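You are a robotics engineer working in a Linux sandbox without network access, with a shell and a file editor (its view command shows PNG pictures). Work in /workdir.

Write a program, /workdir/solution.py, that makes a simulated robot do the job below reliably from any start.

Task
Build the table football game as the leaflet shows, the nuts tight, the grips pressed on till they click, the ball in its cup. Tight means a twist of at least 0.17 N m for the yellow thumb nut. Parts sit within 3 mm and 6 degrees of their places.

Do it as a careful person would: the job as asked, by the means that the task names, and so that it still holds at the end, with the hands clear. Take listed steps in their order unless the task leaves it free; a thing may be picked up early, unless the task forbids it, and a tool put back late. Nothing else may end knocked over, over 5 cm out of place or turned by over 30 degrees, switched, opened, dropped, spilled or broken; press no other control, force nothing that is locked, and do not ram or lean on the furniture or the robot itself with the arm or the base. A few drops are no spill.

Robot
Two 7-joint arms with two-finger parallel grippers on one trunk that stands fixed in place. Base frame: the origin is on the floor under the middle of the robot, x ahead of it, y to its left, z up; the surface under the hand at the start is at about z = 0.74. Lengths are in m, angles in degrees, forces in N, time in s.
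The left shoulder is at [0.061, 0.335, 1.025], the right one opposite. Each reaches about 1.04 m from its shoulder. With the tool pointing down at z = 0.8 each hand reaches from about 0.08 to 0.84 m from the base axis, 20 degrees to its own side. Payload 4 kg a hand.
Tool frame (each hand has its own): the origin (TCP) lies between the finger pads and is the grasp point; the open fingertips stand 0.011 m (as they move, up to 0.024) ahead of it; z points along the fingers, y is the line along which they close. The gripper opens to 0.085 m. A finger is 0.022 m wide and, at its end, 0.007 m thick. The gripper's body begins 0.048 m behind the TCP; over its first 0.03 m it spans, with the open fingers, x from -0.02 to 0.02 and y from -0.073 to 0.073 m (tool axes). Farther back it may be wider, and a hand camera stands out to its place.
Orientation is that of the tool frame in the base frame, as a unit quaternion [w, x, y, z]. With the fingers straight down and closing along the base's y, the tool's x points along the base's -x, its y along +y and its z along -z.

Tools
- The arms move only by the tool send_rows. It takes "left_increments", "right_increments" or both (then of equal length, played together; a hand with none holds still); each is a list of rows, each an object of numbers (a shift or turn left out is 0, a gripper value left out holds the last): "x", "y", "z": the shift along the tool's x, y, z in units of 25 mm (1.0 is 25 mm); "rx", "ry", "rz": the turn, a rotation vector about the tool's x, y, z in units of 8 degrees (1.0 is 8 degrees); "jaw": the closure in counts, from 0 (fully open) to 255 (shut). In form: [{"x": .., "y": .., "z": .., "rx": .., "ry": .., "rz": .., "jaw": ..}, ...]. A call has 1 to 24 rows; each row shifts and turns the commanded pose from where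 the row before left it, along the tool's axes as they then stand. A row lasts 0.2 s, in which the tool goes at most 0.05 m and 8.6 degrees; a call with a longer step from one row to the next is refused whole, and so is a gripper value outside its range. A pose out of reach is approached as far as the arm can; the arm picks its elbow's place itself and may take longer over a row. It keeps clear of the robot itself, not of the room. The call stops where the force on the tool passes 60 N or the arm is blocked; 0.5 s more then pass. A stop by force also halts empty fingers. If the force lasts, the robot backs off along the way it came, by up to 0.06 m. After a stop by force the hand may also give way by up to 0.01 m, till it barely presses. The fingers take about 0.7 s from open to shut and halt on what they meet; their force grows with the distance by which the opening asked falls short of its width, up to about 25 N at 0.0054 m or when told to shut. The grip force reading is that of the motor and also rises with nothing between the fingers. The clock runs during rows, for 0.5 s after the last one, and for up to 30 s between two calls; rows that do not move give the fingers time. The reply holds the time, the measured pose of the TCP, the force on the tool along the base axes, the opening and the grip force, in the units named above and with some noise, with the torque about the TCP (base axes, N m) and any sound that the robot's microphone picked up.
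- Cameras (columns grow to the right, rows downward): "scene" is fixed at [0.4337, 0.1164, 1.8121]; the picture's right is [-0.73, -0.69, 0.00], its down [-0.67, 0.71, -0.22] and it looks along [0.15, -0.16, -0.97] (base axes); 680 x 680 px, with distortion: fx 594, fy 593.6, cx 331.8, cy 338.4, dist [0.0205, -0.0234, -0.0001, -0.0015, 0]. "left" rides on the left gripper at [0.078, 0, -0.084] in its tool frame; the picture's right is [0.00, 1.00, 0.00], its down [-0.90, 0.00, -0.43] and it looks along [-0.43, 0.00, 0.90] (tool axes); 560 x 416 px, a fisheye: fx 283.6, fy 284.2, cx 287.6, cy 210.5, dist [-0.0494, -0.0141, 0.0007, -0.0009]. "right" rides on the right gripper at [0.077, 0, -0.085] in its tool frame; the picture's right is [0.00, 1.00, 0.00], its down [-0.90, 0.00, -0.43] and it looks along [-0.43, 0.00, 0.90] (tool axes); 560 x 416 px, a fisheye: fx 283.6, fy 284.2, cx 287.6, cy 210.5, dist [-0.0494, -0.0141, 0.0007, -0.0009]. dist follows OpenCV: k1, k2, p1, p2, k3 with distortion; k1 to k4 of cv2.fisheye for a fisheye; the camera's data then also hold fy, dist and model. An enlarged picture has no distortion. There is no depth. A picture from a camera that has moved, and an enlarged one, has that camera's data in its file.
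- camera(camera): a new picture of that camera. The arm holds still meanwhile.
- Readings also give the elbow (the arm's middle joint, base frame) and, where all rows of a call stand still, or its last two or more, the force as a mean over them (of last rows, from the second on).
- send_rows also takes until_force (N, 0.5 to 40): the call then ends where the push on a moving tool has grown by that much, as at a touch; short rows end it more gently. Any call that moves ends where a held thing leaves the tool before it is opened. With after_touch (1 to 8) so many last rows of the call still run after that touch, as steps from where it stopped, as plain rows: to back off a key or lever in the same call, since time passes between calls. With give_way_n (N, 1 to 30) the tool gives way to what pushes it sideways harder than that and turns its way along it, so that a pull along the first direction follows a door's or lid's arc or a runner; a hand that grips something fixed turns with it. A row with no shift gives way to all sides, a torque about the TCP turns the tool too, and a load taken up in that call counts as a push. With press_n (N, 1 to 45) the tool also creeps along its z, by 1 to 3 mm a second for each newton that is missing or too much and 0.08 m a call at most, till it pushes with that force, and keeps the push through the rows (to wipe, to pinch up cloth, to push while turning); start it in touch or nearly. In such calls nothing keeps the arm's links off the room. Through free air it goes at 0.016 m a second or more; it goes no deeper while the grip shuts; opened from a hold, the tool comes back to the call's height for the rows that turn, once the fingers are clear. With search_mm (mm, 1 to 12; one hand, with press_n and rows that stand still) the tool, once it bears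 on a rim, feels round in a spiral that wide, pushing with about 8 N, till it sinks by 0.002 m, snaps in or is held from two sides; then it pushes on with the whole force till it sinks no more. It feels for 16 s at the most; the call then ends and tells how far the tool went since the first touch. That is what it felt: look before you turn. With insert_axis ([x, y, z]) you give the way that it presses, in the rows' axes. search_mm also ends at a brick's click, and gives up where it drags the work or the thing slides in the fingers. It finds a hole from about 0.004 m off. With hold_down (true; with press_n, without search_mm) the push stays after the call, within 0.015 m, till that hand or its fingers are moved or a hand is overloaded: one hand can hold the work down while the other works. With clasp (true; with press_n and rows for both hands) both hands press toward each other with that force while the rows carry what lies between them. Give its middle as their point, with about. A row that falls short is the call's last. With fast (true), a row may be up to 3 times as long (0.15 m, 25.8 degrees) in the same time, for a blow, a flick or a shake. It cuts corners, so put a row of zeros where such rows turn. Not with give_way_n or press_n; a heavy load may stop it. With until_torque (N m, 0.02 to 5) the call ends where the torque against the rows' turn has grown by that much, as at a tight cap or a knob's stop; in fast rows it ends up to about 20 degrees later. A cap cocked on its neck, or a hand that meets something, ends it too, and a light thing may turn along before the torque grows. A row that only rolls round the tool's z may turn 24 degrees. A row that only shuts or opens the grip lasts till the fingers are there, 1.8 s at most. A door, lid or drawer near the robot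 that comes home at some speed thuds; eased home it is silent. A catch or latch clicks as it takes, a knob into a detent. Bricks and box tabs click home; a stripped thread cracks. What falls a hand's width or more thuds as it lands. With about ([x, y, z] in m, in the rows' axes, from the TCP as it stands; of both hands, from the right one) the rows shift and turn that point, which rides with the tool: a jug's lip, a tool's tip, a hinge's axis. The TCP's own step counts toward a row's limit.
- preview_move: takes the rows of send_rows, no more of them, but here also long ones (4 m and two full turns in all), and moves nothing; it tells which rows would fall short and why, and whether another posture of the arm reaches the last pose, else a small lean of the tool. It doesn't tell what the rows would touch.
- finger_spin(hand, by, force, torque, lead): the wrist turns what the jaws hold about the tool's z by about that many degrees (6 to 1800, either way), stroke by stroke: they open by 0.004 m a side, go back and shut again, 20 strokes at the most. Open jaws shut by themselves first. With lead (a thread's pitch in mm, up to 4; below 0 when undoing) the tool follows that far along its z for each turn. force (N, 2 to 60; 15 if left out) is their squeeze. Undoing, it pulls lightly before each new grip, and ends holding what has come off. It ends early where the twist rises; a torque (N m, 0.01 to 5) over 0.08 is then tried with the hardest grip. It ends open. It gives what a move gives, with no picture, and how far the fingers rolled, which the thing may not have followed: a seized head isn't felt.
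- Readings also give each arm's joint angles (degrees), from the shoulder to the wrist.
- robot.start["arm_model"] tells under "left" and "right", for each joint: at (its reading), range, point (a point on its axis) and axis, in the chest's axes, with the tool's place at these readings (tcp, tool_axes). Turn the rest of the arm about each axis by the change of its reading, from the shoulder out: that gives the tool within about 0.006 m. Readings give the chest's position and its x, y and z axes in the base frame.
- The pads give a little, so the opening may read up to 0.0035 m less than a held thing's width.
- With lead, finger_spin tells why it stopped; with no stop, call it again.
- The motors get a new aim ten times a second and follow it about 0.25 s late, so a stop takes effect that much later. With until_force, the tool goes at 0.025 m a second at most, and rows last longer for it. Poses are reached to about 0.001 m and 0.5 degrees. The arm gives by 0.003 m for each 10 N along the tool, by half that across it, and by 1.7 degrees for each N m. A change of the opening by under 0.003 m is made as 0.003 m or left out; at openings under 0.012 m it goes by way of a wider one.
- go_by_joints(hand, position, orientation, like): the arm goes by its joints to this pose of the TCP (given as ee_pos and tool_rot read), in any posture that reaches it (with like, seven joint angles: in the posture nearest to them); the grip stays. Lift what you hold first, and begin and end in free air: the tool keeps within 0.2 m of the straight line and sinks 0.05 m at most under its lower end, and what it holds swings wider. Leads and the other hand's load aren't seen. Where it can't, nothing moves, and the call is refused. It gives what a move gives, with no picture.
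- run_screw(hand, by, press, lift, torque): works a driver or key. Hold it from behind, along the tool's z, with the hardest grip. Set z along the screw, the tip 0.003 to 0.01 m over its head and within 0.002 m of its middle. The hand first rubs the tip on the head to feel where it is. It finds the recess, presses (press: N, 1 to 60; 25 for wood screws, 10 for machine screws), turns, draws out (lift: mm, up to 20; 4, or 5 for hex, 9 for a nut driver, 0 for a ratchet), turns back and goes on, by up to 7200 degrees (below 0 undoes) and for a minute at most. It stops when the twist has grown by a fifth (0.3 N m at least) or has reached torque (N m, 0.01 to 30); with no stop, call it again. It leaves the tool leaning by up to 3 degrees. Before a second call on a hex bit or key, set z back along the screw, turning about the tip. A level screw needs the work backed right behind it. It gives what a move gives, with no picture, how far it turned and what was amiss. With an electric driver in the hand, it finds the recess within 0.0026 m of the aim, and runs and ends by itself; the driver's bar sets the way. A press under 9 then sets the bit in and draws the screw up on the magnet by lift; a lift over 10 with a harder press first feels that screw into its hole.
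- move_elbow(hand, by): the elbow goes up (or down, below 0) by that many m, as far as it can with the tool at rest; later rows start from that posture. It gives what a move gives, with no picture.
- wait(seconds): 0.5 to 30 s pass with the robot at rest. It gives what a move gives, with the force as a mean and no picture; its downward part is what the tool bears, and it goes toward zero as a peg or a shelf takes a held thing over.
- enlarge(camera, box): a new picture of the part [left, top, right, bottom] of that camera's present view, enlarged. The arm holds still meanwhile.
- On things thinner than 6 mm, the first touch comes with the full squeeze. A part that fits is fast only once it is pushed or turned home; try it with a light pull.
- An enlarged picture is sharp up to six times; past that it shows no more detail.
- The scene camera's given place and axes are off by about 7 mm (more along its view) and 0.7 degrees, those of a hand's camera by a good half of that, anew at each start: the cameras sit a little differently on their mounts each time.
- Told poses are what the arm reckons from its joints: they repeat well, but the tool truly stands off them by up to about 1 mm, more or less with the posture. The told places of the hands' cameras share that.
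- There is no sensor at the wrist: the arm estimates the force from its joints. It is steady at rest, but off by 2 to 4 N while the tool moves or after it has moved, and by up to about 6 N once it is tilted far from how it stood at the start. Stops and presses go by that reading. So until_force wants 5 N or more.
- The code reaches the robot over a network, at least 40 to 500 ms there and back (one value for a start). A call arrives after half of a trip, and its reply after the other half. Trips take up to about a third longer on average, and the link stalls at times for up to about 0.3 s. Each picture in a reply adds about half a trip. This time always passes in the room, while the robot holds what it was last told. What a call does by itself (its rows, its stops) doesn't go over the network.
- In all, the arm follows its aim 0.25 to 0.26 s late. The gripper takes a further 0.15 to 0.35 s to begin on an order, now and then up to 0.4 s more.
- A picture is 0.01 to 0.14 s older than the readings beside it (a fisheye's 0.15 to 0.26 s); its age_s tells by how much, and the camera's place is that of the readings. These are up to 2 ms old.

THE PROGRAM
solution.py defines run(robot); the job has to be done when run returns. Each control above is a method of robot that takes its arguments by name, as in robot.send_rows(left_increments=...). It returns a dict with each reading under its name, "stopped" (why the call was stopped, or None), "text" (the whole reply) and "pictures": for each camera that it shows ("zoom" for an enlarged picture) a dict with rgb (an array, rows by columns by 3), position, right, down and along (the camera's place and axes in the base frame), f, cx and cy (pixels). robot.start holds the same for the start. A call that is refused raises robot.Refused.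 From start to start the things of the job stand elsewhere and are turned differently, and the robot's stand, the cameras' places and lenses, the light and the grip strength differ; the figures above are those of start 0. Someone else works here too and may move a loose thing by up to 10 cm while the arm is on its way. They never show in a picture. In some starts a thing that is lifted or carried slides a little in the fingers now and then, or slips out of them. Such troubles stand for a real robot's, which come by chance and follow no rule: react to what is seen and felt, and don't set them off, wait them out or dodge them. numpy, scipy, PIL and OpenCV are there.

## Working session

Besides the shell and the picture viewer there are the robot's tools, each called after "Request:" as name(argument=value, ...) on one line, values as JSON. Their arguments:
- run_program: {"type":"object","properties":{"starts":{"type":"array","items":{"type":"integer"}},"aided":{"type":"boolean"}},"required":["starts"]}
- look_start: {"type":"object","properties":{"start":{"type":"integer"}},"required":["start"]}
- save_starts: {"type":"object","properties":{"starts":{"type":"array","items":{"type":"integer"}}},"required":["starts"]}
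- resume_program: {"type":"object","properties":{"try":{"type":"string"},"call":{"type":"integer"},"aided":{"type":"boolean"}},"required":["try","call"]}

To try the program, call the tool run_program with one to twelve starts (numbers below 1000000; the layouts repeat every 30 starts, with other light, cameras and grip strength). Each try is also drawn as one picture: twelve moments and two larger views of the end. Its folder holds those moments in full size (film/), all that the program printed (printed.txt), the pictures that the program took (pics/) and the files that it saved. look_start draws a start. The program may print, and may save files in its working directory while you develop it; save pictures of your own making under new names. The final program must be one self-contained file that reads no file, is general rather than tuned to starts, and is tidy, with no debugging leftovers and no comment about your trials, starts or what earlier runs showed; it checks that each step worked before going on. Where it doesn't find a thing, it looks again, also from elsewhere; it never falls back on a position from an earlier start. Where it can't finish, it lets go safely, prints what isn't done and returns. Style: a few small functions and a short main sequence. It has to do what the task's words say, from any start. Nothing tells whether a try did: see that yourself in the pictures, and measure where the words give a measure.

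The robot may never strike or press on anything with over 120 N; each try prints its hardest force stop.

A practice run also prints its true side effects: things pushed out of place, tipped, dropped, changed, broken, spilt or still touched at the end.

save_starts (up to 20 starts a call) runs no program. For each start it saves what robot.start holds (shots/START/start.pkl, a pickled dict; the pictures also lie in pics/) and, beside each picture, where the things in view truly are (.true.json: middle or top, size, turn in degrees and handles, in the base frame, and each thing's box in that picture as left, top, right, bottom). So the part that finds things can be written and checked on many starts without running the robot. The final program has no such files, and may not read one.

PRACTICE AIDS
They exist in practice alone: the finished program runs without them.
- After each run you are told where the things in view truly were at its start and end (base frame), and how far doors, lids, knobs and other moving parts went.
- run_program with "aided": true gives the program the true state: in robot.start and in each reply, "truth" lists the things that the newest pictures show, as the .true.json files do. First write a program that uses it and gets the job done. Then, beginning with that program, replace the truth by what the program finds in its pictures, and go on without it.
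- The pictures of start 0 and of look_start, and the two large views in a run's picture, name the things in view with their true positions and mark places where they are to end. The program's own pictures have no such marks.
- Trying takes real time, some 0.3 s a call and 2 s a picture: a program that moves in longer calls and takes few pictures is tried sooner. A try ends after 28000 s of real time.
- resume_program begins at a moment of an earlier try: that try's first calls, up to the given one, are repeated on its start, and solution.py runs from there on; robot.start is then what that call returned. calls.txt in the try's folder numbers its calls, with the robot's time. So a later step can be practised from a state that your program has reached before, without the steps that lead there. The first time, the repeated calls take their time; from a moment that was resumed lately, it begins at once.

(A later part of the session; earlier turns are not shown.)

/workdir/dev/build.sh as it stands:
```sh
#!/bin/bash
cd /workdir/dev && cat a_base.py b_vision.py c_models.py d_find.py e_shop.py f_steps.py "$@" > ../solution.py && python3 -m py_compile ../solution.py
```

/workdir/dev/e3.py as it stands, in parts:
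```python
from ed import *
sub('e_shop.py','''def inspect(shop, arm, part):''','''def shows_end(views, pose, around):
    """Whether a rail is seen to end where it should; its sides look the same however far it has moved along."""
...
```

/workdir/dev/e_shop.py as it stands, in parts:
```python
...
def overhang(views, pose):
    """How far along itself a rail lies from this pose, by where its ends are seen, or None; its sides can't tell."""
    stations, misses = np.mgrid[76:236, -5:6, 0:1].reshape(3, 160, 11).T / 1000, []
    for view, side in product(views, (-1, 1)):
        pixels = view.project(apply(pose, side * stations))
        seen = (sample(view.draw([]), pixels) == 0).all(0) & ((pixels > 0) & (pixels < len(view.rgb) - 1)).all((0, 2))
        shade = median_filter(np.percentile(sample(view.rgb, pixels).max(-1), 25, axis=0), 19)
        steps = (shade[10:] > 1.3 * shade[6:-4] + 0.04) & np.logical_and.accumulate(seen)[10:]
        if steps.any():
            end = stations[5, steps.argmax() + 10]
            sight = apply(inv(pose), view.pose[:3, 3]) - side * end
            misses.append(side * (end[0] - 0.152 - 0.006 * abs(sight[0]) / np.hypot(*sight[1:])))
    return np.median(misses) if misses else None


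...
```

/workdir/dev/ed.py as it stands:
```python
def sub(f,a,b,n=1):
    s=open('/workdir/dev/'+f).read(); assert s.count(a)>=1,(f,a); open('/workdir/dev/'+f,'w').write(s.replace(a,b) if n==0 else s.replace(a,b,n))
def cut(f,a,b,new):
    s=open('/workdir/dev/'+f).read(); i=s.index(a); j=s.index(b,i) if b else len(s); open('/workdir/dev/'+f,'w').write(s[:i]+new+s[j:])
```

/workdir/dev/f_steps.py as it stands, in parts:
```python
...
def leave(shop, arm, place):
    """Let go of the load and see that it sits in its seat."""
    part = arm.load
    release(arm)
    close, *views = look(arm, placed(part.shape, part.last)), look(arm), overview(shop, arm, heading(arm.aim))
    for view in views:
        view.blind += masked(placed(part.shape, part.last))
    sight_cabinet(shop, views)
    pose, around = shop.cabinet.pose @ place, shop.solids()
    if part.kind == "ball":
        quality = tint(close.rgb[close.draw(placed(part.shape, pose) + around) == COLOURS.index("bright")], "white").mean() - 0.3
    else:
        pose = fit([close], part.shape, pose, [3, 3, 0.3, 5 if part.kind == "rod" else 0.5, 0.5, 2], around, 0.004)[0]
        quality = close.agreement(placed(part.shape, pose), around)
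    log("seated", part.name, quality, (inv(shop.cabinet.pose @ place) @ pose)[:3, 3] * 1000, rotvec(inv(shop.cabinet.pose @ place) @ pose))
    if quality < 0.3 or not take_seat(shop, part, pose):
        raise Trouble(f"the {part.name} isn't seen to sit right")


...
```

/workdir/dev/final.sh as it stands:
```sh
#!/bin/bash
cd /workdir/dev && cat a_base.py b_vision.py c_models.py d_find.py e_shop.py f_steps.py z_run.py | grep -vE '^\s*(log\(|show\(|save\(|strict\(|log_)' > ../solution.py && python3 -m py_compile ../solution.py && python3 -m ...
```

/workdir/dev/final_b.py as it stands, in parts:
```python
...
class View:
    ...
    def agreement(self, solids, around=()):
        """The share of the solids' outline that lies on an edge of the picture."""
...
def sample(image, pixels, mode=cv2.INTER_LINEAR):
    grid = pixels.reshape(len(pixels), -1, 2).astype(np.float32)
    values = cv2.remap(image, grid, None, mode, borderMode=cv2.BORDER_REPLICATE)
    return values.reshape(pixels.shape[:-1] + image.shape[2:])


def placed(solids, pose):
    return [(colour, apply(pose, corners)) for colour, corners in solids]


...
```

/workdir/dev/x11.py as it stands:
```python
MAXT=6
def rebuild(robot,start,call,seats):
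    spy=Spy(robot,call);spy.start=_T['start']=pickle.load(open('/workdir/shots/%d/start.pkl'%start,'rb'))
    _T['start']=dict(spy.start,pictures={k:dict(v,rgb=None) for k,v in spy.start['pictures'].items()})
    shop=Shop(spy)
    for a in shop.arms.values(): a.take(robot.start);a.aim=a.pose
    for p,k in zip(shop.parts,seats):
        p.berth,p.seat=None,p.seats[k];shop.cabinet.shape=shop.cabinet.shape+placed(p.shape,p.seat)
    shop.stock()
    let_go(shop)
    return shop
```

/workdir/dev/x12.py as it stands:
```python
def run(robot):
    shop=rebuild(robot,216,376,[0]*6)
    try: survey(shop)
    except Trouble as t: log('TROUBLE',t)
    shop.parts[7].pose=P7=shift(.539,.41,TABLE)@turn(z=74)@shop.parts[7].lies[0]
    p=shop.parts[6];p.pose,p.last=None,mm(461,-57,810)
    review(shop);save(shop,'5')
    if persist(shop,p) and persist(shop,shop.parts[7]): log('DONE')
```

View /workdir/dev/v.png

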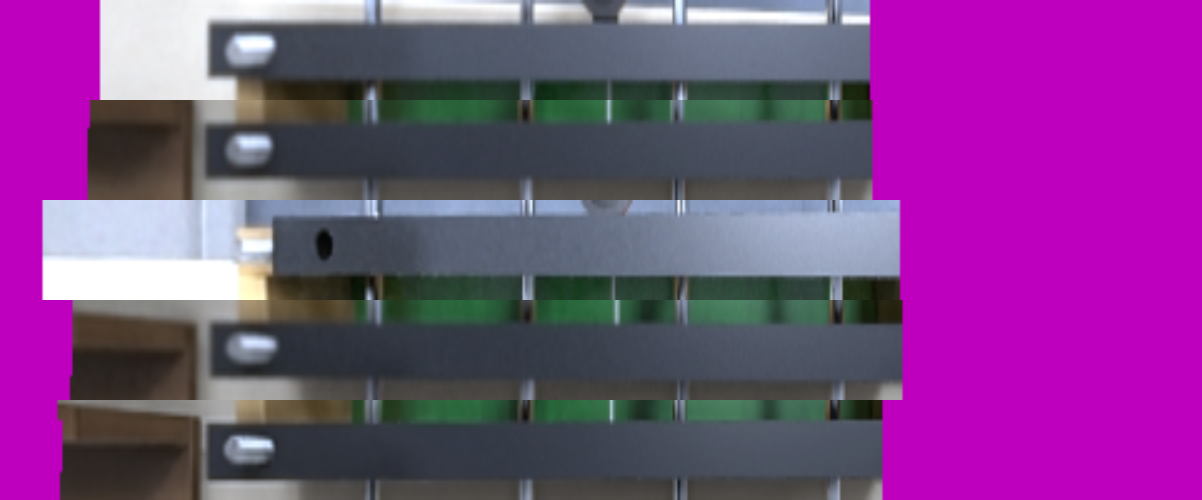

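```bash
cd /workdir/dev; python3 - <<'E'
exec(open('ed.py').read())
sub('e_shop.py','np.percentile(sample(view.rgb, pixels).max(-1), 25, axis=0)','sample(view.rgb, pixels).max(-1).min(0)')
E
python3 r3.py | grep -v 046_
```

```text
none 031_start1 315 0.3418
none 031_start1 317 0.4324
none 032_start146 395 0.4237
032_start147 678 0.341 4.7
none 035_start151 370 0.442
none 035_start154 425 0.4137
none 040_start178 383 0.4639
041_start187 374 0.2369 -54.8
041_start187 376 0.2848 -54.9
none 045_start217 552 0.6952
047_start216 459 0.02512 19.7
047_start216 461 0.1235 20.2
047_start216 463 0.1874 20.3
047_start216 471 0.04301 -20.7
047_start216 473 0.179 -21.2
047_start216 475 0.2221 -21.3
311 13 [0.5  0.92 3.32]
seat none 030_start120 368 0.7122
seat 030_start122 412 0.776 -17.1
seat 032_start146 444 0.7973 -17.0
seat none 035_start150 419 0.6916
seat none 035_start160 392 0.6608
seat none 040_start180 441 0.7195
seat 041_start187 541 0.7095 12.8
seat none 041_start190 353 0.7179
seat 041_start192 581 0.4571 -15.0
seat 047_start216 521 0.3416 25.2
96 5 [0.68 1.54 2.46]
```

```bash
cd /workdir/dev; python3 - <<'E'
exec(open('ed.py').read())
sub('e_shop.py','sample(view.rgb, pixels).max(-1).min(0)','np.percentile(sample(view.rgb, pixels).max(-1), 20, axis=0)')
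E
for p in 10 15 20; do sed -i "s/max(-1), [0-9]*, axis=0), 19/max(-1), $p, axis=0), 19/" e_shop.py; echo P $p; python3 r3.py | grep -v "046_\|^none\|^047\|seat none"; done
```

```text
P 10
032_start146 422 0.3107 -4.6
032_start147 678 0.341 5.7
041_start187 374 0.2369 -54.8
041_start187 376 0.2848 -54.9
310 12 [0.52 0.93 3.18]
seat 032_start146 444 0.7973 12.9
seat 041_start187 541 0.7095 67.7
seat 047_start216 521 0.3416 25.2
96 7 [0.64 1.57 2.46]
P 15
032_start146 422 0.3107 -4.6
041_start187 374 0.2369 -54.8
041_start187 376 0.2848 -54.9
311 11 [0.5  0.91 3.18]
seat 032_start146 444 0.7973 12.9
seat 047_start216 521 0.3416 25.2
98 6 [0.62 1.48 2.46]
P 20
032_start146 422 0.3107 -4.6
041_start187 374 0.2369 -54.8
041_start187 376 0.2848 -54.9
310 12 [0.5  0.91 3.18]
seat 047_start216 521 0.3416 25.2
99 6 [0.59 1.49 2.46]
```

```bash
cd /workdir/dev; python3 - <<'E'
exec(open('ed.py').read())
sub('f_steps.py','''        quality = close.agreement(placed(part.shape, pose), around)
''','''        quality = close.agreement(placed(part.shape, pose), around)
    if part.kind == "rail" and abs(overhang([close], pose) or 0) > 0.01:
        quality -= 0.3
''')
E
./build.sh dbg.py x11.py x12.py
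```

```text
(no output)
```

Request:
resume_program(try="043_start216", call=376)

```text
start 216: the program ran to its end; ended at 1294 s after 161 calls; force stops 0; side effects: none; picture: runs/048_start216/film.png
truly, at the start (base frame, m): football cabinet middle [0.741, 0.033, 0.784], turned -94.0 degrees; red defence rod middle [0.713, 0.334, 0.783], turned -90.0 degrees; blue attack rod middle [0.736, 0.294, 0.783], turned 90.0 degrees; red attack rod middle [0.713, 0.426, 0.783], turned -90.0 degrees; blue defence rod middle [0.736, 0.386, 0.783], turned 90.0 degrees; red goal middle [0.651, -0.214, 0.766], turned 101.0 degrees; red score bar middle [0.567, -0.205, 0.757], turned -4.0 degrees; top rail middle [0.503, 0.027, 0.746], turned -92.0 degrees; blue goal middle [0.669, -0.463, 0.766], turned -161.0 degrees; blue score bar middle [0.544, -0.442, 0.757], turned 52.0 degrees; top rail middle [0.595, 0.107, 0.746], turned -88.0 degrees; small ball middle [0.623, 0.36, 0.795], turned -90.0 degrees; red rod grip middle [0.764, -0.314, 0.749], turned -89.0 degrees; blue rod grip middle [0.76, -0.237, 0.749], turned 57.0 degrees; red rod grip middle [0.688, -0.295, 0.749], turned -77.0 degrees; blue rod grip middle [0.588, -0.322, 0.749], turned 109.0 degrees
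truly, at the end (base frame, m): football cabinet middle [0.532, -0.057, 0.784], turned -90.0 degrees; red defence rod middle [0.535, 0.041, 0.786], turned -90.0 degrees; blue attack rod middle [0.557, -0.025, 0.786], turned 90.0 degrees; red attack rod middle [0.534, -0.09, 0.786], turned -90.0 degrees; blue defence rod middle [0.557, -0.156, 0.786], turned 90.0 degrees; red goal middle [0.547, 0.101, 0.778], turned 90.0 degrees; red score bar middle [0.581, -0.533, 0.757], turned -94.0 degrees; top rail middle [0.46, -0.056, 0.81], turned -90.0 degrees; blue goal middle [0.545, -0.214, 0.778], turned -90.0 degrees; blue score bar middle [0.544, -0.442, 0.757], turned 52.0 degrees; top rail middle [0.633, -0.059, 0.81], turned -90.0 degrees; small ball middle [0.623, 0.36, 0.795], turned -90.0 degrees; red rod grip middle [0.764, -0.314, 0.749], turned -89.0 degrees; blue rod grip middle [0.76, -0.237, 0.749], turned 57.0 degrees; red rod grip middle [0.688, -0.295, 0.749], turned -77.0 degrees; blue rod grip middle [0.588, -0.322, 0.749], turned 109.0 degrees
```

```bash
cd /workdir; sed -n '31,200p' runs/048_start216/log.txt | grep -v review | cut -c1-220
```

```text
#445 t1073 locate top rail (0.1485,[456.0 -37.1 809.0 y87.3 s90.0]) (0.1272,[456.4 -37.1 808.0 y87.2]) (0.06015,[457.4 -35.3 822.0 y87.4]) tilted (0.1811,[455.0 -55.7 811.0 y87.3 s90.0]) (0.1797,[455.0 -55.7 810.8 y87.3 
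#445 t1073 locate top rail (0.1717,[750.0 -652.7 747.0 y0.1 s90.0]) (0.1625,[720.7 -653.7 746.0 y0.1]) (0.1602,[884.0 -653.5 746.0 y0.0]) tilted (0.1738,[749.6 -658.0 738.7 y7.4 s90.0]) (0.1731,[756.0 -661.7 732.7 y1.1 s
#453 t1127 locate top rail (0,None) tilted (0,None)
#453 t1127 STATE 5
#453 t1127 route top rail left 21.78 12 [457.7 4.2 831.3 y-92.7] [696.0 391.7 816.8 y0.2 s60.0] False
#459 t1147 inspect top rail 0.0466 0 [455.8 -59.0 811.0 y-92.1 s90.0] (0.003352,0.575)
#459 t1147 end 0.02244
#461 t1150 inspect top rail 0.155 0 [454.1 -58.9 811.0 y-92.9 s90.0] (0.003313,0.2009)
#461 t1150 end 0.02244
#463 t1153 inspect top rail 0.2323 0 [454.1 -57.8 811.0 y-92.9 s90.0] (0.002267,0.1813)
#463 t1153 end 0.01064
#467 t1164 grasp top rail 0.014 12
#469 t1168 route top rail left 0.2411 14 [456.5 -8.5 830.3 y-92.8] [459.8 2.5 830.3 y-90.5] True
#472 t1172 inspect top rail 0.08767 0 [454.1 -57.3 810.0 y87.2] (0.01117,0.01578)
#472 t1172 end 0.0004227
#474 t1174 inspect top rail 0.2199 0 [453.7 -57.2 810.0 y86.9] (0.01129,0.2321)
#474 t1174 end 0.0004198
#476 t1177 inspect top rail 0.277 0 [453.6 -56.9 810.0 y86.9] (0.01157,0.2191)
#476 t1177 end 0.0006387
#479 t1187 grasp top rail 0.014 14
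#481 t1190 hold top rail 0.5548 0.5492 0.5703 [ 0.   -0.05  0.  ] [ 0.   -0.02  0.81] 0.8432  [0. 0. 0.]
#484 t1193 hold top rail 0.7212 0.7152 0.7242 [0.   0.05 0.  ] [0.   0.06 1.03] 0.473  [ 0.   -0.02  0.  ]
#486 t1197 cabinet 0.8479 [545.2 -57.6 740.0 y-90.4] [-0.59 -0.1  -0.01] 0.1059
#487 t1197 hold top rail 0.3431 0.3377 0.3686 [-0.   -0.03  0.  ] [0.   0.   0.84] 1.001  [ 0.   -0.02  0.  ]
#489 t1201 hold top rail 0.5191 0.5229 0.5229 [0.   0.02 0.  ] [0.   0.04 1.  ] 0.8468  [ 0.   -0.02  0.  ]
#494 t1214 feel 0 -0.2408 [-0.16  0.14 -0.24] [-2.3 -0.6  5.5] 
#500 t1221 cabinet 0.7983 [545.1 -57.7 740.0 y-90.4] [ 0.11 -0.1  -0.01] -0.02195
#500 t1221 seated top rail 0.441 [-0.05  0.35  0.  ] [ 0.    0.04 -0.01]
#500 t1221 route top rail left 0.45 14 [522.5 352.3 766.3 y74.0] [631.5 1.7 830.3 y-90.4] True
#504 t1230 inspect top rail 0.3933 0 [539.4 409.9 746.0 y-105.9] (0.0004025,0.1225)
#504 t1230 end 0.0006847
#508 t1237 inspect top rail 0.4167 0 [538.6 407.8 746.0 y-105.9] (0.002269,0.05743)
#508 t1237 end -0.001214
#511 t1246 grasp top rail 0.014 14
#513 t1250 hold top rail 0.9555 0.9805 0.9862 [-0.   0.1  0. ] [0.   0.17 1.95] -0.1411  [ 0.   -0.02  0.  ]
#517 t1258 hold top rail 0.6733 0.6829 0.6857 [-0.    0.06  0.  ] [-0.    0.08  1.62] 0.7371  [0. 0. 0.]
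#519 t1261 cabinet 0.7526 [545.2 -58.0 740.0 y-90.5] [ 0.26  0.11 -0.  ] -0.0852
#520 t1261 hold top rail 0.6341 0.675 0.6928 [-0.   0.1  0. ] [-0.    0.11  2.36] 0.0862  [0. 0. 0.]
#523 t1268 feel 0 23.92 [ 0.02  0.41 23.92] [-1.8 -0.8  2. ] 
#525 t1272 feel 1 23.72 [ 0.42 -2.19 23.72] [-2.3 -1.3  1.7] 
#527 t1276 feel 2 22.82 [-0.78  1.21 22.82] [-1.7  1.3  0.3] 
#529 t1282 feel 3 -0.4781 [ 0.92  1.21 -0.48] [-2.5  1.8  5.4] 
#537 t1293 cabinet 0.7299 [545.6 -58.0 740.0 y-90.5] [ 0.02  0.34 -0.  ] -0.003305
#537 t1293 seated top rail 0.6966 [-1.33 -0.68 -0.04] [-0.    0.16 -0.08]
#537 t1293 DONE
```

```bash
cd /workdir/dev; python3 - <<'E'
exec(open('ed.py').read())
sub('e_shop.py','return np.median(misses) if misses else None','return min(misses, key=abs, default=None)')
E
python3 r3.py | grep -v "046_\|^none\|^047\|^048\|seat none"; ./final.sh && python3 lint.py; wc -l ../solution.py; cp ../solution.py final_c.py; grep -n "log(\|show(\|save(\|strict(" ../solution.py
```

```text
032_start146 422 0.3107 -4.6
041_start187 374 0.2369 -54.7
041_start187 376 0.2848 -54.9
315 15 [0.48 0.89 3.16]
seat 047_start216 521 0.3416 25.2
101 6 [0.59 1.49 2.46]
1739 ../solution.py
unused globals {'run'}
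unused attrs set()
unused methods {'__init__'}
long fit 36
long slide_out 29
long drag 31
unused local matches {'score'}
long lines []
comments []
1739 ../solution.py
```

Request:
run_program(starts=[222,223,224,225,226,227,228,229,230,231,232,233])

```text
start 222: the program ran to its end; ended at 2513 s after 829 calls; force stops 0; side effects: none; picture: runs/049_start222/film.png
truly, at the start (base frame, m): football cabinet middle [0.717, 0.118, 0.784], turned -86.0 degrees; red defence rod middle [0.713, 0.384, 0.783], turned -90.0 degrees; blue attack rod middle [0.736, 0.344, 0.783], turned 90.0 degrees; red attack rod middle [0.713, 0.476, 0.783], turned -90.0 degrees; blue defence rod middle [0.736, 0.436, 0.783], turned 90.0 degrees; red goal middle [0.716, -0.128, 0.766], turned 90.0 degrees; red score bar middle [0.51, -0.135, 0.757], turned 3.0 degrees; top rail middle [0.506, 0.092, 0.746], turned -84.0 degrees; blue goal middle [0.854, -0.187, 0.766], turned 84.0 degrees; blue score bar middle [0.557, -0.115, 0.757], turned 177.0 degrees; top rail middle [0.567, 0.124, 0.746], turned -88.0 degrees; small ball middle [0.623, 0.41, 0.795], turned -90.0 degrees; red rod grip middle [0.727, -0.195, 0.749], turned -69.0 degrees; blue rod grip middle [0.718, -0.255, 0.749], turned 110.0 degrees; red rod grip middle [0.635, -0.238, 0.749], turned -120.0 degrees; blue rod grip middle [0.56, -0.268, 0.749], turned 85.0 degrees
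truly, at the end (base frame, m): football cabinet middle [0.531, -0.053, 0.784], turned -90.0 degrees; red defence rod middle [0.534, 0.047, 0.786], turned -89.0 degrees; blue attack rod middle [0.557, -0.02, 0.786], turned 90.0 degrees; red attack rod middle [0.535, -0.085, 0.786], turned -90.0 degrees; blue defence rod middle [0.558, -0.151, 0.786], turned 90.0 degrees; red goal middle [0.545, 0.105, 0.778], turned 90.0 degrees; red score bar middle [0.545, 0.093, 0.821], turned -89.0 degrees; top rail middle [0.632, -0.053, 0.81], turned -90.0 degrees; blue goal middle [0.547, -0.21, 0.778], turned -90.0 degrees; blue score bar middle [0.547, -0.199, 0.821], turned 90.0 degrees; top rail middle [0.459, -0.053, 0.81], turned -90.0 degrees; small ball middle [0.439, -0.053, 0.795], turned -90.0 degrees; red rod grip middle [0.409, -0.086, 0.798], turned -90.0 degrees; blue rod grip middle [0.685, -0.15, 0.798], turned 90.0 degrees; red rod grip middle [0.408, 0.045, 0.798], turned -89.0 degrees; blue rod grip middle [0.683, -0.019, 0.798], turned 90.0 degrees
red goal: the fingers missed the red goal
The game is built.

start 223: the program ran to its end; ended at 2264 s after 814 calls; force stops 0; side effects: none; picture: runs/049_start223/film.png
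truly, at the start (base frame, m): football cabinet middle [0.783, -0.005, 0.784], turned 88.0 degrees; red defence rod middle [0.663, 0.284, 0.783], turned -90.0 degrees; blue attack rod middle [0.686, 0.244, 0.783], turned 90.0 degrees; red attack rod middle [0.663, 0.376, 0.783], turned -90.0 degrees; blue defence rod middle [0.686, 0.336, 0.783], turned 90.0 degrees; red goal middle [0.674, -0.253, 0.766], turned 18.0 degrees; red score bar middle [0.658, -0.443, 0.757], turned -169.0 degrees; top rail middle [0.475, 0.052, 0.746], turned -93.0 degrees; blue goal middle [0.579, -0.12, 0.766], turned 113.0 degrees; blue score bar middle [0.558, -0.238, 0.757], turned -31.0 degrees; top rail middle [0.513, 0.01, 0.746], turned -90.0 degrees; small ball middle [0.573, 0.31, 0.795], turned -90.0 degrees; red rod grip middle [0.721, -0.332, 0.749], turned -71.0 degrees; blue rod grip middle [0.636, -0.332, 0.749], turned 83.0 degrees; red rod grip middle [0.552, -0.337, 0.749], turned -115.0 degrees; blue rod grip middle [0.523, -0.404, 0.749], turned 75.0 degrees
truly, at the end (base frame, m): football cabinet middle [0.527, -0.059, 0.784], turned 89.0 degrees; red defence rod middle [0.521, -0.158, 0.786], turned 89.0 degrees; blue attack rod middle [0.501, -0.091, 0.786], turned -91.0 degrees; red attack rod middle [0.525, -0.026, 0.786], turned 89.0 degrees; blue defence rod middle [0.502, 0.04, 0.786], turned -91.0 degrees; red goal middle [0.51, -0.216, 0.778], turned -91.0 degrees; red score bar middle [0.51, -0.205, 0.821], turned -91.0 degrees; top rail middle [0.426, -0.058, 0.81], turned -91.0 degrees; blue goal middle [0.516, 0.099, 0.778], turned 89.0 degrees; blue score bar middle [0.515, 0.087, 0.821], turned -91.0 degrees; top rail middle [0.598, -0.061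, 0.81], turned -91.0 degrees; small ball middle [0.621, -0.062, 0.795], turned -91.0 degrees; red rod grip middle [0.648, -0.16, 0.798], turned 89.0 degrees; blue rod grip middle [0.376, 0.043, 0.798], turned -91.0 degrees; red rod grip middle [0.651, -0.028, 0.798], turned 89.0 degrees; blue rod grip middle [0.374, -0.089, 0.798], turned -91.0 degrees
red goal: the fingers missed the red goal
The game is built.

start 224: the program ran to its end; ended at 2738 s after 1012 calls; force stops 0; side effects: none; picture: runs/049_start224/film.png
truly, at the start (base frame, m): football cabinet middle [0.691, 0.052, 0.784], turned -91.0 degrees; red defence rod middle [0.663, 0.334, 0.783], turned -90.0 degrees; blue attack rod middle [0.686, 0.294, 0.783], turned 90.0 degrees; red attack rod middle [0.663, 0.426, 0.783], turned -90.0 degrees; blue defence rod middle [0.686, 0.386, 0.783], turned 90.0 degrees; red goal middle [0.61, -0.22, 0.766], turned -36.0 degrees; red score bar middle [0.632, -0.462, 0.757], turned 5.0 degrees; top rail middle [0.46, 0.073, 0.746], turned -93.0 degrees; blue goal middle [0.766, -0.188, 0.766], turned -70.0 degrees; blue score bar middle [0.531, -0.169, 0.757], turned 2.0 degrees; top rail middle [0.555, 0.059, 0.746], turned -89.0 degrees; small ball middle [0.573, 0.36, 0.795], turned -90.0 degrees; red rod grip middle [0.708, -0.308, 0.749], turned -86.0 degrees; blue rod grip middle [0.634, -0.321, 0.749], turned 88.0 degrees; red rod grip middle [0.55, -0.31, 0.749], turned -96.0 degrees; blue rod grip middle [0.552, -0.364, 0.749], turned 118.0 degrees
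truly, at the end (base frame, m): football cabinet middle [0.498, -0.057, 0.784], turned -91.0 degrees; red defence rod middle [0.502, 0.043, 0.786], turned -90.0 degrees; blue attack rod middle [0.525, -0.024, 0.786], turned 89.0 degrees; red attack rod middle [0.502, -0.09, 0.786], turned -90.0 degrees; blue defence rod middle [0.523, -0.157, 0.786], turned 89.0 degrees; red goal middle [0.514, 0.101, 0.778], turned 89.0 degrees; red score bar middle [0.514, 0.089, 0.821], turned 89.0 degrees; top rail middle [0.426, -0.056, 0.81], turned -91.0 degrees; blue goal middle [0.511, -0.214, 0.778], turned -90.0 degrees; blue score bar middle [0.511, -0.203, 0.821], turned -90.0 degrees; top rail middle [0.598, -0.058, 0.81], turned -91.0 degrees; small ball middle [0.405, -0.056, 0.795], turned -90.0 degrees; red rod grip middle [0.375, -0.089, 0.798], turned -90.0 degrees; blue rod grip middle [0.65, -0.157, 0.798], turned 89.0 degrees; red rod grip middle [0.376, 0.043, 0.798], turned -90.0 degrees; blue rod grip middle [0.652, -0.025, 0.798], turned 89.0 degrees
red goal: the fingers missed the thumb nut
red goal: the red goal slipped out of the fingers
red grip: the red grip doesn't click
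The game is built.

start 225: the program ran to its end; ended at 2541 s after 860 calls; force stops 0; side effects: none; picture: runs/049_start225/film.png
truly, at the start (base frame, m): football cabinet middle [0.733, 0.076, 0.784], turned -100.0 degrees; red defence rod middle [0.663, 0.334, 0.783], turned -90.0 degrees; blue attack rod middle [0.686, 0.294, 0.783], turned 90.0 degrees; red attack rod middle [0.663, 0.426, 0.783], turned -90.0 degrees; blue defence rod middle [0.686, 0.386, 0.783], turned 90.0 degrees; red goal middle [0.711, -0.224, 0.766], turned -12.0 degrees; red score bar middle [0.473, -0.191, 0.757], turned -22.0 degrees; top rail middle [0.451, 0.076, 0.746], turned -87.0 degrees; blue goal middle [0.674, -0.381, 0.766], turned -3.0 degrees; blue score bar middle [0.543, -0.199, 0.757], turned 7.0 degrees; top rail middle [0.566, 0.052, 0.746], turned 91.0 degrees; small ball middle [0.573, 0.36, 0.795], turned -90.0 degrees; red rod grip middle [0.605, -0.222, 0.749], turned -98.0 degrees; blue rod grip middle [0.682, -0.302, 0.749], turned 107.0 degrees; red rod grip middle [0.561, -0.319, 0.749], turned -115.0 degrees; blue rod grip middle [0.488, -0.33, 0.749], turned 93.0 degrees
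truly, at the end (base frame, m): football cabinet middle [0.5, -0.053, 0.784], turned -90.0 degrees; red defence rod middle [0.504, 0.046, 0.786], turned -90.0 degrees; blue attack rod middle [0.527, -0.02, 0.786], turned 90.0 degrees; red attack rod middle [0.503, -0.086, 0.786], turned -90.0 degrees; blue defence rod middle [0.526, -0.152, 0.786], turned 90.0 degrees; red goal middle [0.516, 0.104, 0.778], turned 90.0 degrees; red score bar middle [0.516, 0.093, 0.821], turned -90.0 degrees; top rail middle [0.429, -0.052, 0.81], turned -90.0 degrees; blue goal middle [0.514, -0.21, 0.778], turned -91.0 degrees; blue score bar middle [0.515, -0.199, 0.821], turned -90.0 degrees; top rail middle [0.601, -0.054, 0.81], turned 90.0 degrees; small ball middle [0.408, -0.053, 0.795], turned -91.0 degrees; red rod grip middle [0.378, 0.047, 0.798], turned -90.0 degrees; blue rod grip middle [0.654, -0.021, 0.798], turned 90.0 degrees; red rod grip middle [0.377, -0.086, 0.798], turned -90.0 degrees; blue rod grip middle [0.653, -0.152, 0.798], turned 90.0 degrees
top rail: the top rail slipped out of the fingers
The game is built.

start 226: the program ran to its end; ended at 2580 s after 933 calls; force stops 0; side effects: none; picture: runs/049_start226/film.png
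truly, at the start (base frame, m): football cabinet middle [0.78, 0.023, 0.784], turned -85.0 degrees; red defence rod middle [0.714, 0.334, 0.783], turned -90.0 degrees; blue attack rod middle [0.736, 0.294, 0.783], turned 90.0 degrees; red attack rod middle [0.714, 0.426, 0.783], turned -90.0 degrees; blue defence rod middle [0.736, 0.386, 0.783], turned 90.0 degrees; red goal middle [0.703, -0.446, 0.766], turned -114.0 degrees; red score bar middle [0.543, -0.194, 0.757], turned 2.0 degrees; top rail middle [0.533, 0.066, 0.746], turned -90.0 degrees; blue goal middle [0.863, -0.25, 0.766], turned 129.0 degrees; blue score bar middle [0.593, -0.197, 0.757], turned 16.0 degrees; top rail middle [0.585, 0.101, 0.746], turned -86.0 degrees; small ball middle [0.623, 0.36, 0.795], turned -90.0 degrees; red rod grip middle [0.764, -0.215, 0.749], turned -90.0 degrees; blue rod grip middle [0.706, -0.321, 0.749], turned 57.0 degrees; red rod grip middle [0.597, -0.288, 0.749], turned -91.0 degrees; blue rod grip middle [0.514, -0.314, 0.749], turned 95.0 degrees
truly, at the end (base frame, m): football cabinet middle [0.534, -0.056, 0.784], turned -89.0 degrees; red defence rod middle [0.54, 0.041, 0.786], turned -89.0 degrees; blue attack rod middle [0.56, -0.023, 0.786], turned 91.0 degrees; red attack rod middle [0.539, -0.089, 0.786], turned -88.0 degrees; blue defence rod middle [0.564, -0.155, 0.786], turned 91.0 degrees; red goal middle [0.545, 0.101, 0.778], turned 91.0 degrees; red score bar middle [0.546, 0.089, 0.821], turned -89.0 degrees; top rail middle [0.462, -0.057, 0.81], turned -89.0 degrees; blue goal middle [0.551, -0.213, 0.778], turned -89.0 degrees; blue score bar middle [0.552, -0.202, 0.821], turned -89.0 degrees; top rail middle [0.635, -0.054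, 0.81], turned -89.0 degrees; small ball middle [0.44, -0.057, 0.795], turned -100.0 degrees; red rod grip middle [0.413, 0.04, 0.798], turned -89.0 degrees; blue rod grip middle [0.69, -0.152, 0.798], turned 91.0 degrees; red rod grip middle [0.412, -0.093, 0.798], turned -88.0 degrees; blue rod grip middle [0.687, -0.021, 0.798], turned 91.0 degrees
red goal: the fingers missed the top rail
top rail: the top rail slipped out of the fingers
The game is built.

start 227: the program ran to its end; ended at 2507 s after 752 calls; force stops 0; side effects: none; picture: runs/049_start227/film.png
truly, at the start (base frame, m): football cabinet middle [0.756, 0.083, 0.784], turned 93.0 degrees; red defence rod middle [0.663, 0.334, 0.783], turned -90.0 degrees; blue attack rod middle [0.686, 0.294, 0.783], turned 90.0 degrees; red attack rod middle [0.663, 0.426, 0.783], turned -90.0 degrees; blue defence rod middle [0.686, 0.386, 0.783], turned 90.0 degrees; red goal middle [0.536, -0.388, 0.766], turned -95.0 degrees; red score bar middle [0.533, -0.197, 0.757], turned 8.0 degrees; top rail middle [0.579, 0.115, 0.746], turned -82.0 degrees; blue goal middle [0.684, -0.21, 0.766], turned -71.0 degrees; blue score bar middle [0.853, -0.185, 0.757], turned 157.0 degrees; top rail middle [0.467, 0.387, 0.746], turned -92.0 degrees; small ball middle [0.573, 0.36, 0.795], turned -90.0 degrees; red rod grip middle [0.709, -0.289, 0.749], turned -72.0 degrees; blue rod grip middle [0.632, -0.294, 0.749], turned 87.0 degrees; red rod grip middle [0.472, -0.216, 0.749], turned -79.0 degrees; blue rod grip middle [0.503, -0.298, 0.749], turned 74.0 degrees
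truly, at the end (base frame, m): football cabinet middle [0.526, -0.053, 0.784], turned 89.0 degrees; red defence rod middle [0.522, -0.152, 0.786], turned 89.0 degrees; blue attack rod middle [0.499, -0.086, 0.786], turned -91.0 degrees; red attack rod middle [0.523, -0.02, 0.786], turned 90.0 degrees; blue defence rod middle [0.5, 0.046, 0.786], turned -91.0 degrees; red goal middle [0.511, -0.21, 0.778], turned -91.0 degrees; red score bar middle [0.51, -0.199, 0.821], turned -91.0 degrees; top rail middle [0.598, -0.054, 0.81], turned -90.0 degrees; blue goal middle [0.513, 0.104, 0.778], turned 90.0 degrees; blue score bar middle [0.513, 0.093, 0.821], turned 90.0 degrees; top rail middle [0.426, -0.052, 0.81], turned -91.0 degrees; small ball middle [0.62, -0.055, 0.795], turned -92.0 degrees; red rod grip middle [0.648, -0.153, 0.798], turned 89.0 degrees; blue rod grip middle [0.374, 0.047, 0.798], turned -91.0 degrees; red rod grip middle [0.65, -0.02, 0.798], turned 90.0 degrees; blue rod grip middle [0.373, -0.084, 0.798], turned -91.0 degrees
The game is built.

start 228: the program ran to its end; ended at 2747 s after 922 calls; force stops 0; side effects: none; picture: runs/049_start228/film.png
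truly, at the start (base frame, m): football cabinet middle [0.706, 0.074, 0.784], turned -180.0 degrees; red defence rod middle [0.663, 0.334, 0.783], turned -90.0 degrees; blue attack rod middle [0.686, 0.294, 0.783], turned 90.0 degrees; red attack rod middle [0.663, 0.426, 0.783], turned -90.0 degrees; blue defence rod middle [0.686, 0.386, 0.783], turned 90.0 degrees; red goal middle [0.837, -0.235, 0.766], turned 1.0 degrees; red score bar middle [0.61, -0.185, 0.757], turned -31.0 degrees; top rail middle [0.486, 0.051, 0.746], turned -84.0 degrees; blue goal middle [0.671, -0.473, 0.766], turned 138.0 degrees; blue score bar middle [0.49, -0.186, 0.757], turned 7.0 degrees; top rail middle [0.437, 0.034, 0.746], turned 90.0 degrees; small ball middle [0.573, 0.36, 0.795], turned -90.0 degrees; red rod grip middle [0.726, -0.272, 0.749], turned -85.0 degrees; blue rod grip middle [0.638, -0.329, 0.749], turned 127.0 degrees; red rod grip middle [0.566, -0.317, 0.749], turned -66.0 degrees; blue rod grip middle [0.464, -0.302, 0.749], turned 93.0 degrees
truly, at the end (base frame, m): football cabinet middle [0.495, -0.062, 0.784], turned -91.0 degrees; red defence rod middle [0.501, 0.037, 0.786], turned -91.0 degrees; blue attack rod middle [0.523, -0.029, 0.786], turned 89.0 degrees; red attack rod middle [0.497, -0.095, 0.786], turned -91.0 degrees; blue defence rod middle [0.519, -0.16, 0.786], turned 89.0 degrees; red goal middle [0.513, 0.095, 0.778], turned 89.0 degrees; red score bar middle [0.513, 0.084, 0.821], turned -91.0 degrees; top rail middle [0.595, -0.064, 0.81], turned -91.0 degrees; blue goal middle [0.506, -0.219, 0.778], turned -91.0 degrees; blue score bar middle [0.507, -0.207, 0.821], turned -91.0 degrees; top rail middle [0.424, -0.06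, 0.81], turned 89.0 degrees; small ball middle [0.402, -0.06, 0.795], turned -91.0 degrees; red rod grip middle [0.371, -0.093, 0.798], turned -91.0 degrees; blue rod grip middle [0.645, -0.163, 0.798], turned 89.0 degrees; red rod grip middle [0.375, 0.04, 0.798], turned -91.0 degrees; blue rod grip middle [0.649, -0.032, 0.798], turned 89.0 degrees
top rail: the top rail has slid in the fingers
thumb nut: the thumb nut misses its stud
The game is built.

start 229: the program ran to its end; ended at 2131 s after 725 calls; force stops 0; side effects: none; picture: runs/049_start229/film.png
truly, at the start (base frame, m): football cabinet middle [0.723, -0.033, 0.784], turned -78.0 degrees; red defence rod middle [0.663, 0.234, 0.783], turned -90.0 degrees; blue attack rod middle [0.686, 0.194, 0.783], turned 90.0 degrees; red attack rod middle [0.663, 0.326, 0.783], turned -90.0 degrees; blue defence rod middle [0.686, 0.286, 0.783], turned 90.0 degrees; red goal middle [0.567, -0.286, 0.766], turned 7.0 degrees; red score bar middle [0.758, -0.457, 0.757], turned -100.0 degrees; top rail middle [0.476, 0.081, 0.746], turned -89.0 degrees; blue goal middle [0.903, -0.294, 0.766], turned 129.0 degrees; blue score bar middle [0.491, -0.547, 0.757], turned 55.0 degrees; top rail middle [0.533, -0.063, 0.746], turned -88.0 degrees; small ball middle [0.573, 0.26, 0.795], turned -90.0 degrees; red rod grip middle [0.719, -0.381, 0.749], turned -93.0 degrees; blue rod grip middle [0.739, -0.289, 0.749], turned 57.0 degrees; red rod grip middle [0.626, -0.449, 0.749], turned -114.0 degrees; blue rod grip middle [0.553, -0.439, 0.749], turned 74.0 degrees
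truly, at the end (base frame, m): football cabinet middle [0.496, -0.059, 0.784], turned -91.0 degrees; red defence rod middle [0.501, 0.04, 0.786], turned -91.0 degrees; blue attack rod middle [0.524, -0.026, 0.786], turned 89.0 degrees; red attack rod middle [0.5, -0.092, 0.786], turned -90.0 degrees; blue defence rod middle [0.522, -0.16, 0.786], turned 89.0 degrees; red goal middle [0.514, 0.098, 0.778], turned 89.0 degrees; red score bar middle [0.513, 0.088, 0.821], turned -91.0 degrees; top rail middle [0.425, -0.059, 0.81], turned -91.0 degrees; blue goal middle [0.508, -0.217, 0.778], turned -91.0 degrees; blue score bar middle [0.51, -0.205, 0.821], turned 89.0 degrees; top rail middle [0.597, -0.061, 0.81], turned -91.0 degrees; small ball middle [0.404, -0.058, 0.795], turned -91.0 degrees; red rod grip middle [0.373, -0.091, 0.798], turned -90.0 degrees; blue rod grip middle [0.649, -0.16, 0.798], turned 89.0 degrees; red rod grip middle [0.375, 0.041, 0.798], turned -91.0 degrees; blue rod grip middle [0.651, -0.028, 0.798], turned 89.0 degrees
The game is built.

start 230: the program ran to its end; ended at 2409 s after 802 calls; force stops 0; side effects: none; picture: runs/049_start230/film.png
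truly, at the start (base frame, m): football cabinet middle [0.731, 0.182, 0.784], turned -91.0 degrees; red defence rod middle [0.663, 0.434, 0.783], turned -90.0 degrees; blue attack rod middle [0.686, 0.394, 0.783], turned 90.0 degrees; red attack rod middle [0.663, 0.526, 0.783], turned -90.0 degrees; blue defence rod middle [0.686, 0.486, 0.783], turned 90.0 degrees; red goal middle [0.828, -0.081, 0.766], turned -153.0 degrees; red score bar middle [0.45, -0.076, 0.757], turned 2.0 degrees; top rail middle [0.466, 0.181, 0.746], turned -95.0 degrees; blue goal middle [0.77, -0.291, 0.766], turned 82.0 degrees; blue score bar middle [0.62, -0.117, 0.757], turned 55.0 degrees; top rail middle [0.558, 0.099, 0.746], turned -80.0 degrees; small ball middle [0.573, 0.46, 0.795], turned -90.0 degrees; red rod grip middle [0.805, -0.197, 0.749], turned -83.0 degrees; blue rod grip middle [0.649, -0.197, 0.749], turned 60.0 degrees; red rod grip middle [0.652, -0.259, 0.749], turned -108.0 degrees; blue rod grip middle [0.55, -0.243, 0.749], turned 91.0 degrees
truly, at the end (base frame, m): football cabinet middle [0.496, -0.054, 0.784], turned -90.0 degrees; red defence rod middle [0.498, 0.045, 0.786], turned -89.0 degrees; blue attack rod middle [0.522, -0.02, 0.786], turned 91.0 degrees; red attack rod middle [0.5, -0.087, 0.786], turned -89.0 degrees; blue defence rod middle [0.523, -0.152, 0.786], turned 91.0 degrees; red goal middle [0.509, 0.104, 0.778], turned 91.0 degrees; red score bar middle [0.509, 0.093, 0.821], turned -90.0 degrees; top rail middle [0.424, -0.055, 0.81], turned 90.0 degrees; blue goal middle [0.512, -0.211, 0.778], turned -90.0 degrees; blue score bar middle [0.512, -0.199, 0.821], turned 91.0 degrees; top rail middle [0.596, -0.054, 0.81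], turned -90.0 degrees; small ball middle [0.403, -0.055, 0.795], turned -89.0 degrees; red rod grip middle [0.371, 0.044, 0.798], turned -89.0 degrees; blue rod grip middle [0.65, -0.151, 0.798], turned 91.0 degrees; red rod grip middle [0.373, -0.088, 0.798], turned -89.0 degrees; blue rod grip middle [0.649, -0.019, 0.798], turned 91.0 degrees
The game is built.

start 231: the program ran to its end; ended at 2368 s after 796 calls; force stops 0; side effects: none; picture: runs/049_start231/film.png
truly, at the start (base frame, m): football cabinet middle [0.727, 0.101, 0.784], turned 84.0 degrees; red defence rod middle [0.663, 0.384, 0.783], turned -90.0 degrees; blue attack rod middle [0.686, 0.344, 0.783], turned 90.0 degrees; red attack rod middle [0.663, 0.476, 0.783], turned -90.0 degrees; blue defence rod middle [0.686, 0.436, 0.783], turned 90.0 degrees; red goal middle [0.836, -0.284, 0.766], turned 70.0 degrees; red score bar middle [0.56, 0.046, 0.757], turned 170.0 degrees; top rail middle [0.455, 0.135, 0.746], turned -92.0 degrees; blue goal middle [0.688, -0.336, 0.766], turned -82.0 degrees; blue score bar middle [0.495, -0.135, 0.757], turned 17.0 degrees; top rail middle [0.511, 0.107, 0.746], turned -90.0 degrees; small ball middle [0.573, 0.41, 0.795], turned -90.0 degrees; red rod grip middle [0.74, -0.267, 0.749], turned -63.0 degrees; blue rod grip middle [0.674, -0.16, 0.749], turned 60.0 degrees; red rod grip middle [0.601, -0.227, 0.749], turned -64.0 degrees; blue rod grip middle [0.525, -0.255, 0.749], turned 83.0 degrees
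truly, at the end (base frame, m): football cabinet middle [0.528, -0.054, 0.784], turned 90.0 degrees; red defence rod middle [0.525, -0.153, 0.786], turned 90.0 degrees; blue attack rod middle [0.502, -0.086, 0.786], turned -90.0 degrees; red attack rod middle [0.526, -0.02, 0.786], turned 90.0 degrees; blue defence rod middle [0.501, 0.046, 0.786], turned -90.0 degrees; red goal middle [0.512, -0.211, 0.778], turned -90.0 degrees; red score bar middle [0.513, -0.199, 0.821], turned 90.0 degrees; top rail middle [0.427, -0.054, 0.81], turned -90.0 degrees; blue goal middle [0.514, 0.104, 0.778], turned 90.0 degrees; blue score bar middle [0.514, 0.092, 0.821], turned -91.0 degrees; top rail middle [0.599, -0.054, 0.81], turned -90.0 degrees; small ball middle [0.622, -0.054, 0.795], turned -90.0 degrees; red rod grip middle [0.652, -0.153, 0.798], turned 90.0 degrees; blue rod grip middle [0.375, 0.045, 0.798], turned -90.0 degrees; red rod grip middle [0.652, -0.021, 0.798], turned 90.0 degrees; blue rod grip middle [0.376, -0.085, 0.798], turned -90.0 degrees
The game is built.

start 232: the program ran to its end; ended at 2553 s after 962 calls; force stops 0; side effects: none; picture: runs/049_start232/film.png
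truly, at the start (base frame, m): football cabinet middle [0.69, -0.013, 0.784], turned -87.0 degrees; red defence rod middle [0.663, 0.234, 0.783], turned -90.0 degrees; blue attack rod middle [0.686, 0.194, 0.783], turned 90.0 degrees; red attack rod middle [0.663, 0.326, 0.783], turned -90.0 degrees; blue defence rod middle [0.686, 0.286, 0.783], turned 90.0 degrees; red goal middle [0.644, -0.305, 0.766], turned -10.0 degrees; red score bar middle [0.634, -0.528, 0.757], turned 80.0 degrees; top rail middle [0.46, -0.058, 0.746], turned -94.0 degrees; blue goal middle [0.812, -0.283, 0.766], turned -69.0 degrees; blue score bar middle [0.482, -0.307, 0.757], turned 12.0 degrees; top rail middle [0.516, -0.022, 0.746], turned 88.0 degrees; small ball middle [0.573, 0.26, 0.795], turned -90.0 degrees; red rod grip middle [0.834, -0.405, 0.749], turned -72.0 degrees; blue rod grip middle [0.631, -0.413, 0.749], turned 75.0 degrees; red rod grip middle [0.567, -0.357, 0.749], turned -104.0 degrees; blue rod grip middle [0.548, -0.433, 0.749], turned 72.0 degrees
truly, at the end (base frame, m): football cabinet middle [0.496, -0.058, 0.784], turned -91.0 degrees; red defence rod middle [0.501, 0.041, 0.786], turned -91.0 degrees; blue attack rod middle [0.523, -0.025, 0.786], turned 89.0 degrees; red attack rod middle [0.499, -0.091, 0.786], turned -91.0 degrees; blue defence rod middle [0.52, -0.157, 0.786], turned 89.0 degrees; red goal middle [0.513, 0.1, 0.778], turned 89.0 degrees; red score bar middle [0.513, 0.089, 0.821], turned 89.0 degrees; top rail middle [0.424, -0.057, 0.81], turned -91.0 degrees; blue goal middle [0.508, -0.215, 0.778], turned -91.0 degrees; blue score bar middle [0.508, -0.203, 0.821], turned -91.0 degrees; top rail middle [0.596, -0.059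, 0.81], turned 89.0 degrees; small ball middle [0.403, -0.056, 0.795], turned -91.0 degrees; red rod grip middle [0.373, -0.089, 0.798], turned -91.0 degrees; blue rod grip middle [0.647, -0.159, 0.798], turned 89.0 degrees; red rod grip middle [0.374, 0.043, 0.798], turned -91.0 degrees; blue rod grip middle [0.649, -0.027, 0.798], turned 89.0 degrees
blue goal: no way down to the blue goal (stopped in row 3 (right hand): the force on the tool changed by as much as was asked)
red score bar: the red score bar has slid in the fingers
red score bar: the red score bar has slid in the fingers
red score bar: the red score bar has slid in the fingers
red score bar: the red score bar has slid in the fingers
The game is built.

start 233: the program ran to its end; ended at 2309 s after 758 calls; force stops 0; side effects: none; picture: runs/049_start233/film.png
truly, at the start (base frame, m): football cabinet middle [0.662, 0.087, 0.784], turned -88.0 degrees; red defence rod middle [0.663, 0.334, 0.783], turned -90.0 degrees; blue attack rod middle [0.686, 0.294, 0.783], turned 90.0 degrees; red attack rod middle [0.663, 0.426, 0.783], turned -90.0 degrees; blue defence rod middle [0.686, 0.386, 0.783], turned 90.0 degrees; red goal middle [0.648, -0.403, 0.766], turned -95.0 degrees; red score bar middle [0.471, -0.205, 0.757], turned 29.0 degrees; top rail middle [0.441, 0.064, 0.746], turned -90.0 degrees; blue goal middle [0.849, 0.024, 0.766], turned 21.0 degrees; blue score bar middle [0.618, -0.187, 0.757], turned -161.0 degrees; top rail middle [0.51, 0.076, 0.746], turned -88.0 degrees; small ball middle [0.573, 0.36, 0.795], turned -90.0 degrees; red rod grip middle [0.742, -0.252, 0.749], turned -64.0 degrees; blue rod grip middle [0.646, -0.327, 0.749],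 turned 76.0 degrees; red rod grip middle [0.557, -0.307, 0.749], turned -112.0 degrees; blue rod grip middle [0.468, -0.304, 0.749], turned 67.0 degrees
truly, at the end (base frame, m): football cabinet middle [0.496, -0.054, 0.784], turned -90.0 degrees; red defence rod middle [0.499, 0.045, 0.786], turned -90.0 degrees; blue attack rod middle [0.522, -0.021, 0.786], turned 90.0 degrees; red attack rod middle [0.499, -0.087, 0.786], turned -89.0 degrees; blue defence rod middle [0.523, -0.153, 0.786], turned 90.0 degrees; red goal middle [0.51, 0.103, 0.778], turned 90.0 degrees; red score bar middle [0.51, 0.092, 0.821], turned -90.0 degrees; top rail middle [0.425, -0.055, 0.81], turned -90.0 degrees; blue goal middle [0.511, -0.212, 0.778], turned -90.0 degrees; blue score bar middle [0.511, -0.2, 0.821], turned 90.0 degrees; top rail middle [0.597, -0.053, 0.81], turned -90.0 degrees; small ball middle [0.404, -0.054, 0.795], turned -90.0 degrees; red rod grip middle [0.373, -0.089, 0.798], turned -89.0 degrees; blue rod grip middle [0.65, -0.153, 0.798], turned 90.0 degrees; red rod grip middle [0.372, 0.044, 0.798], turned -90.0 degrees; blue rod grip middle [0.648, -0.021, 0.798], turned 90.0 degrees
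The game is built.
```

```bash
cd /workdir; cat dev/ends.py; python3 dev/ends.py 049
```

```text
import sys,glob,cv2,numpy as np,os
ims=[]
for d in sorted(glob.glob(f'/workdir/runs/{sys.argv[1]}_*')):
    f=max(glob.glob(d+'/pics/*_zoom.png'),key=lambda f:int(os.path.basename(f).split('_')[0]))
    im=cv2.resize(cv2.imread(f),(400,400),interpolation=cv2.INTER_AREA);cv2.putText(im,d.split('_')[-1],(4,16),0,0.5,(255,0,255),1);ims.append(im)
while len(ims)%4: ims.append(ims[0]*0)
cv2.imwrite('/workdir/dev/v.png',np.vstack([np.hstack(ims[i:i+4]) for i in range(0,len(ims),4)]))
```

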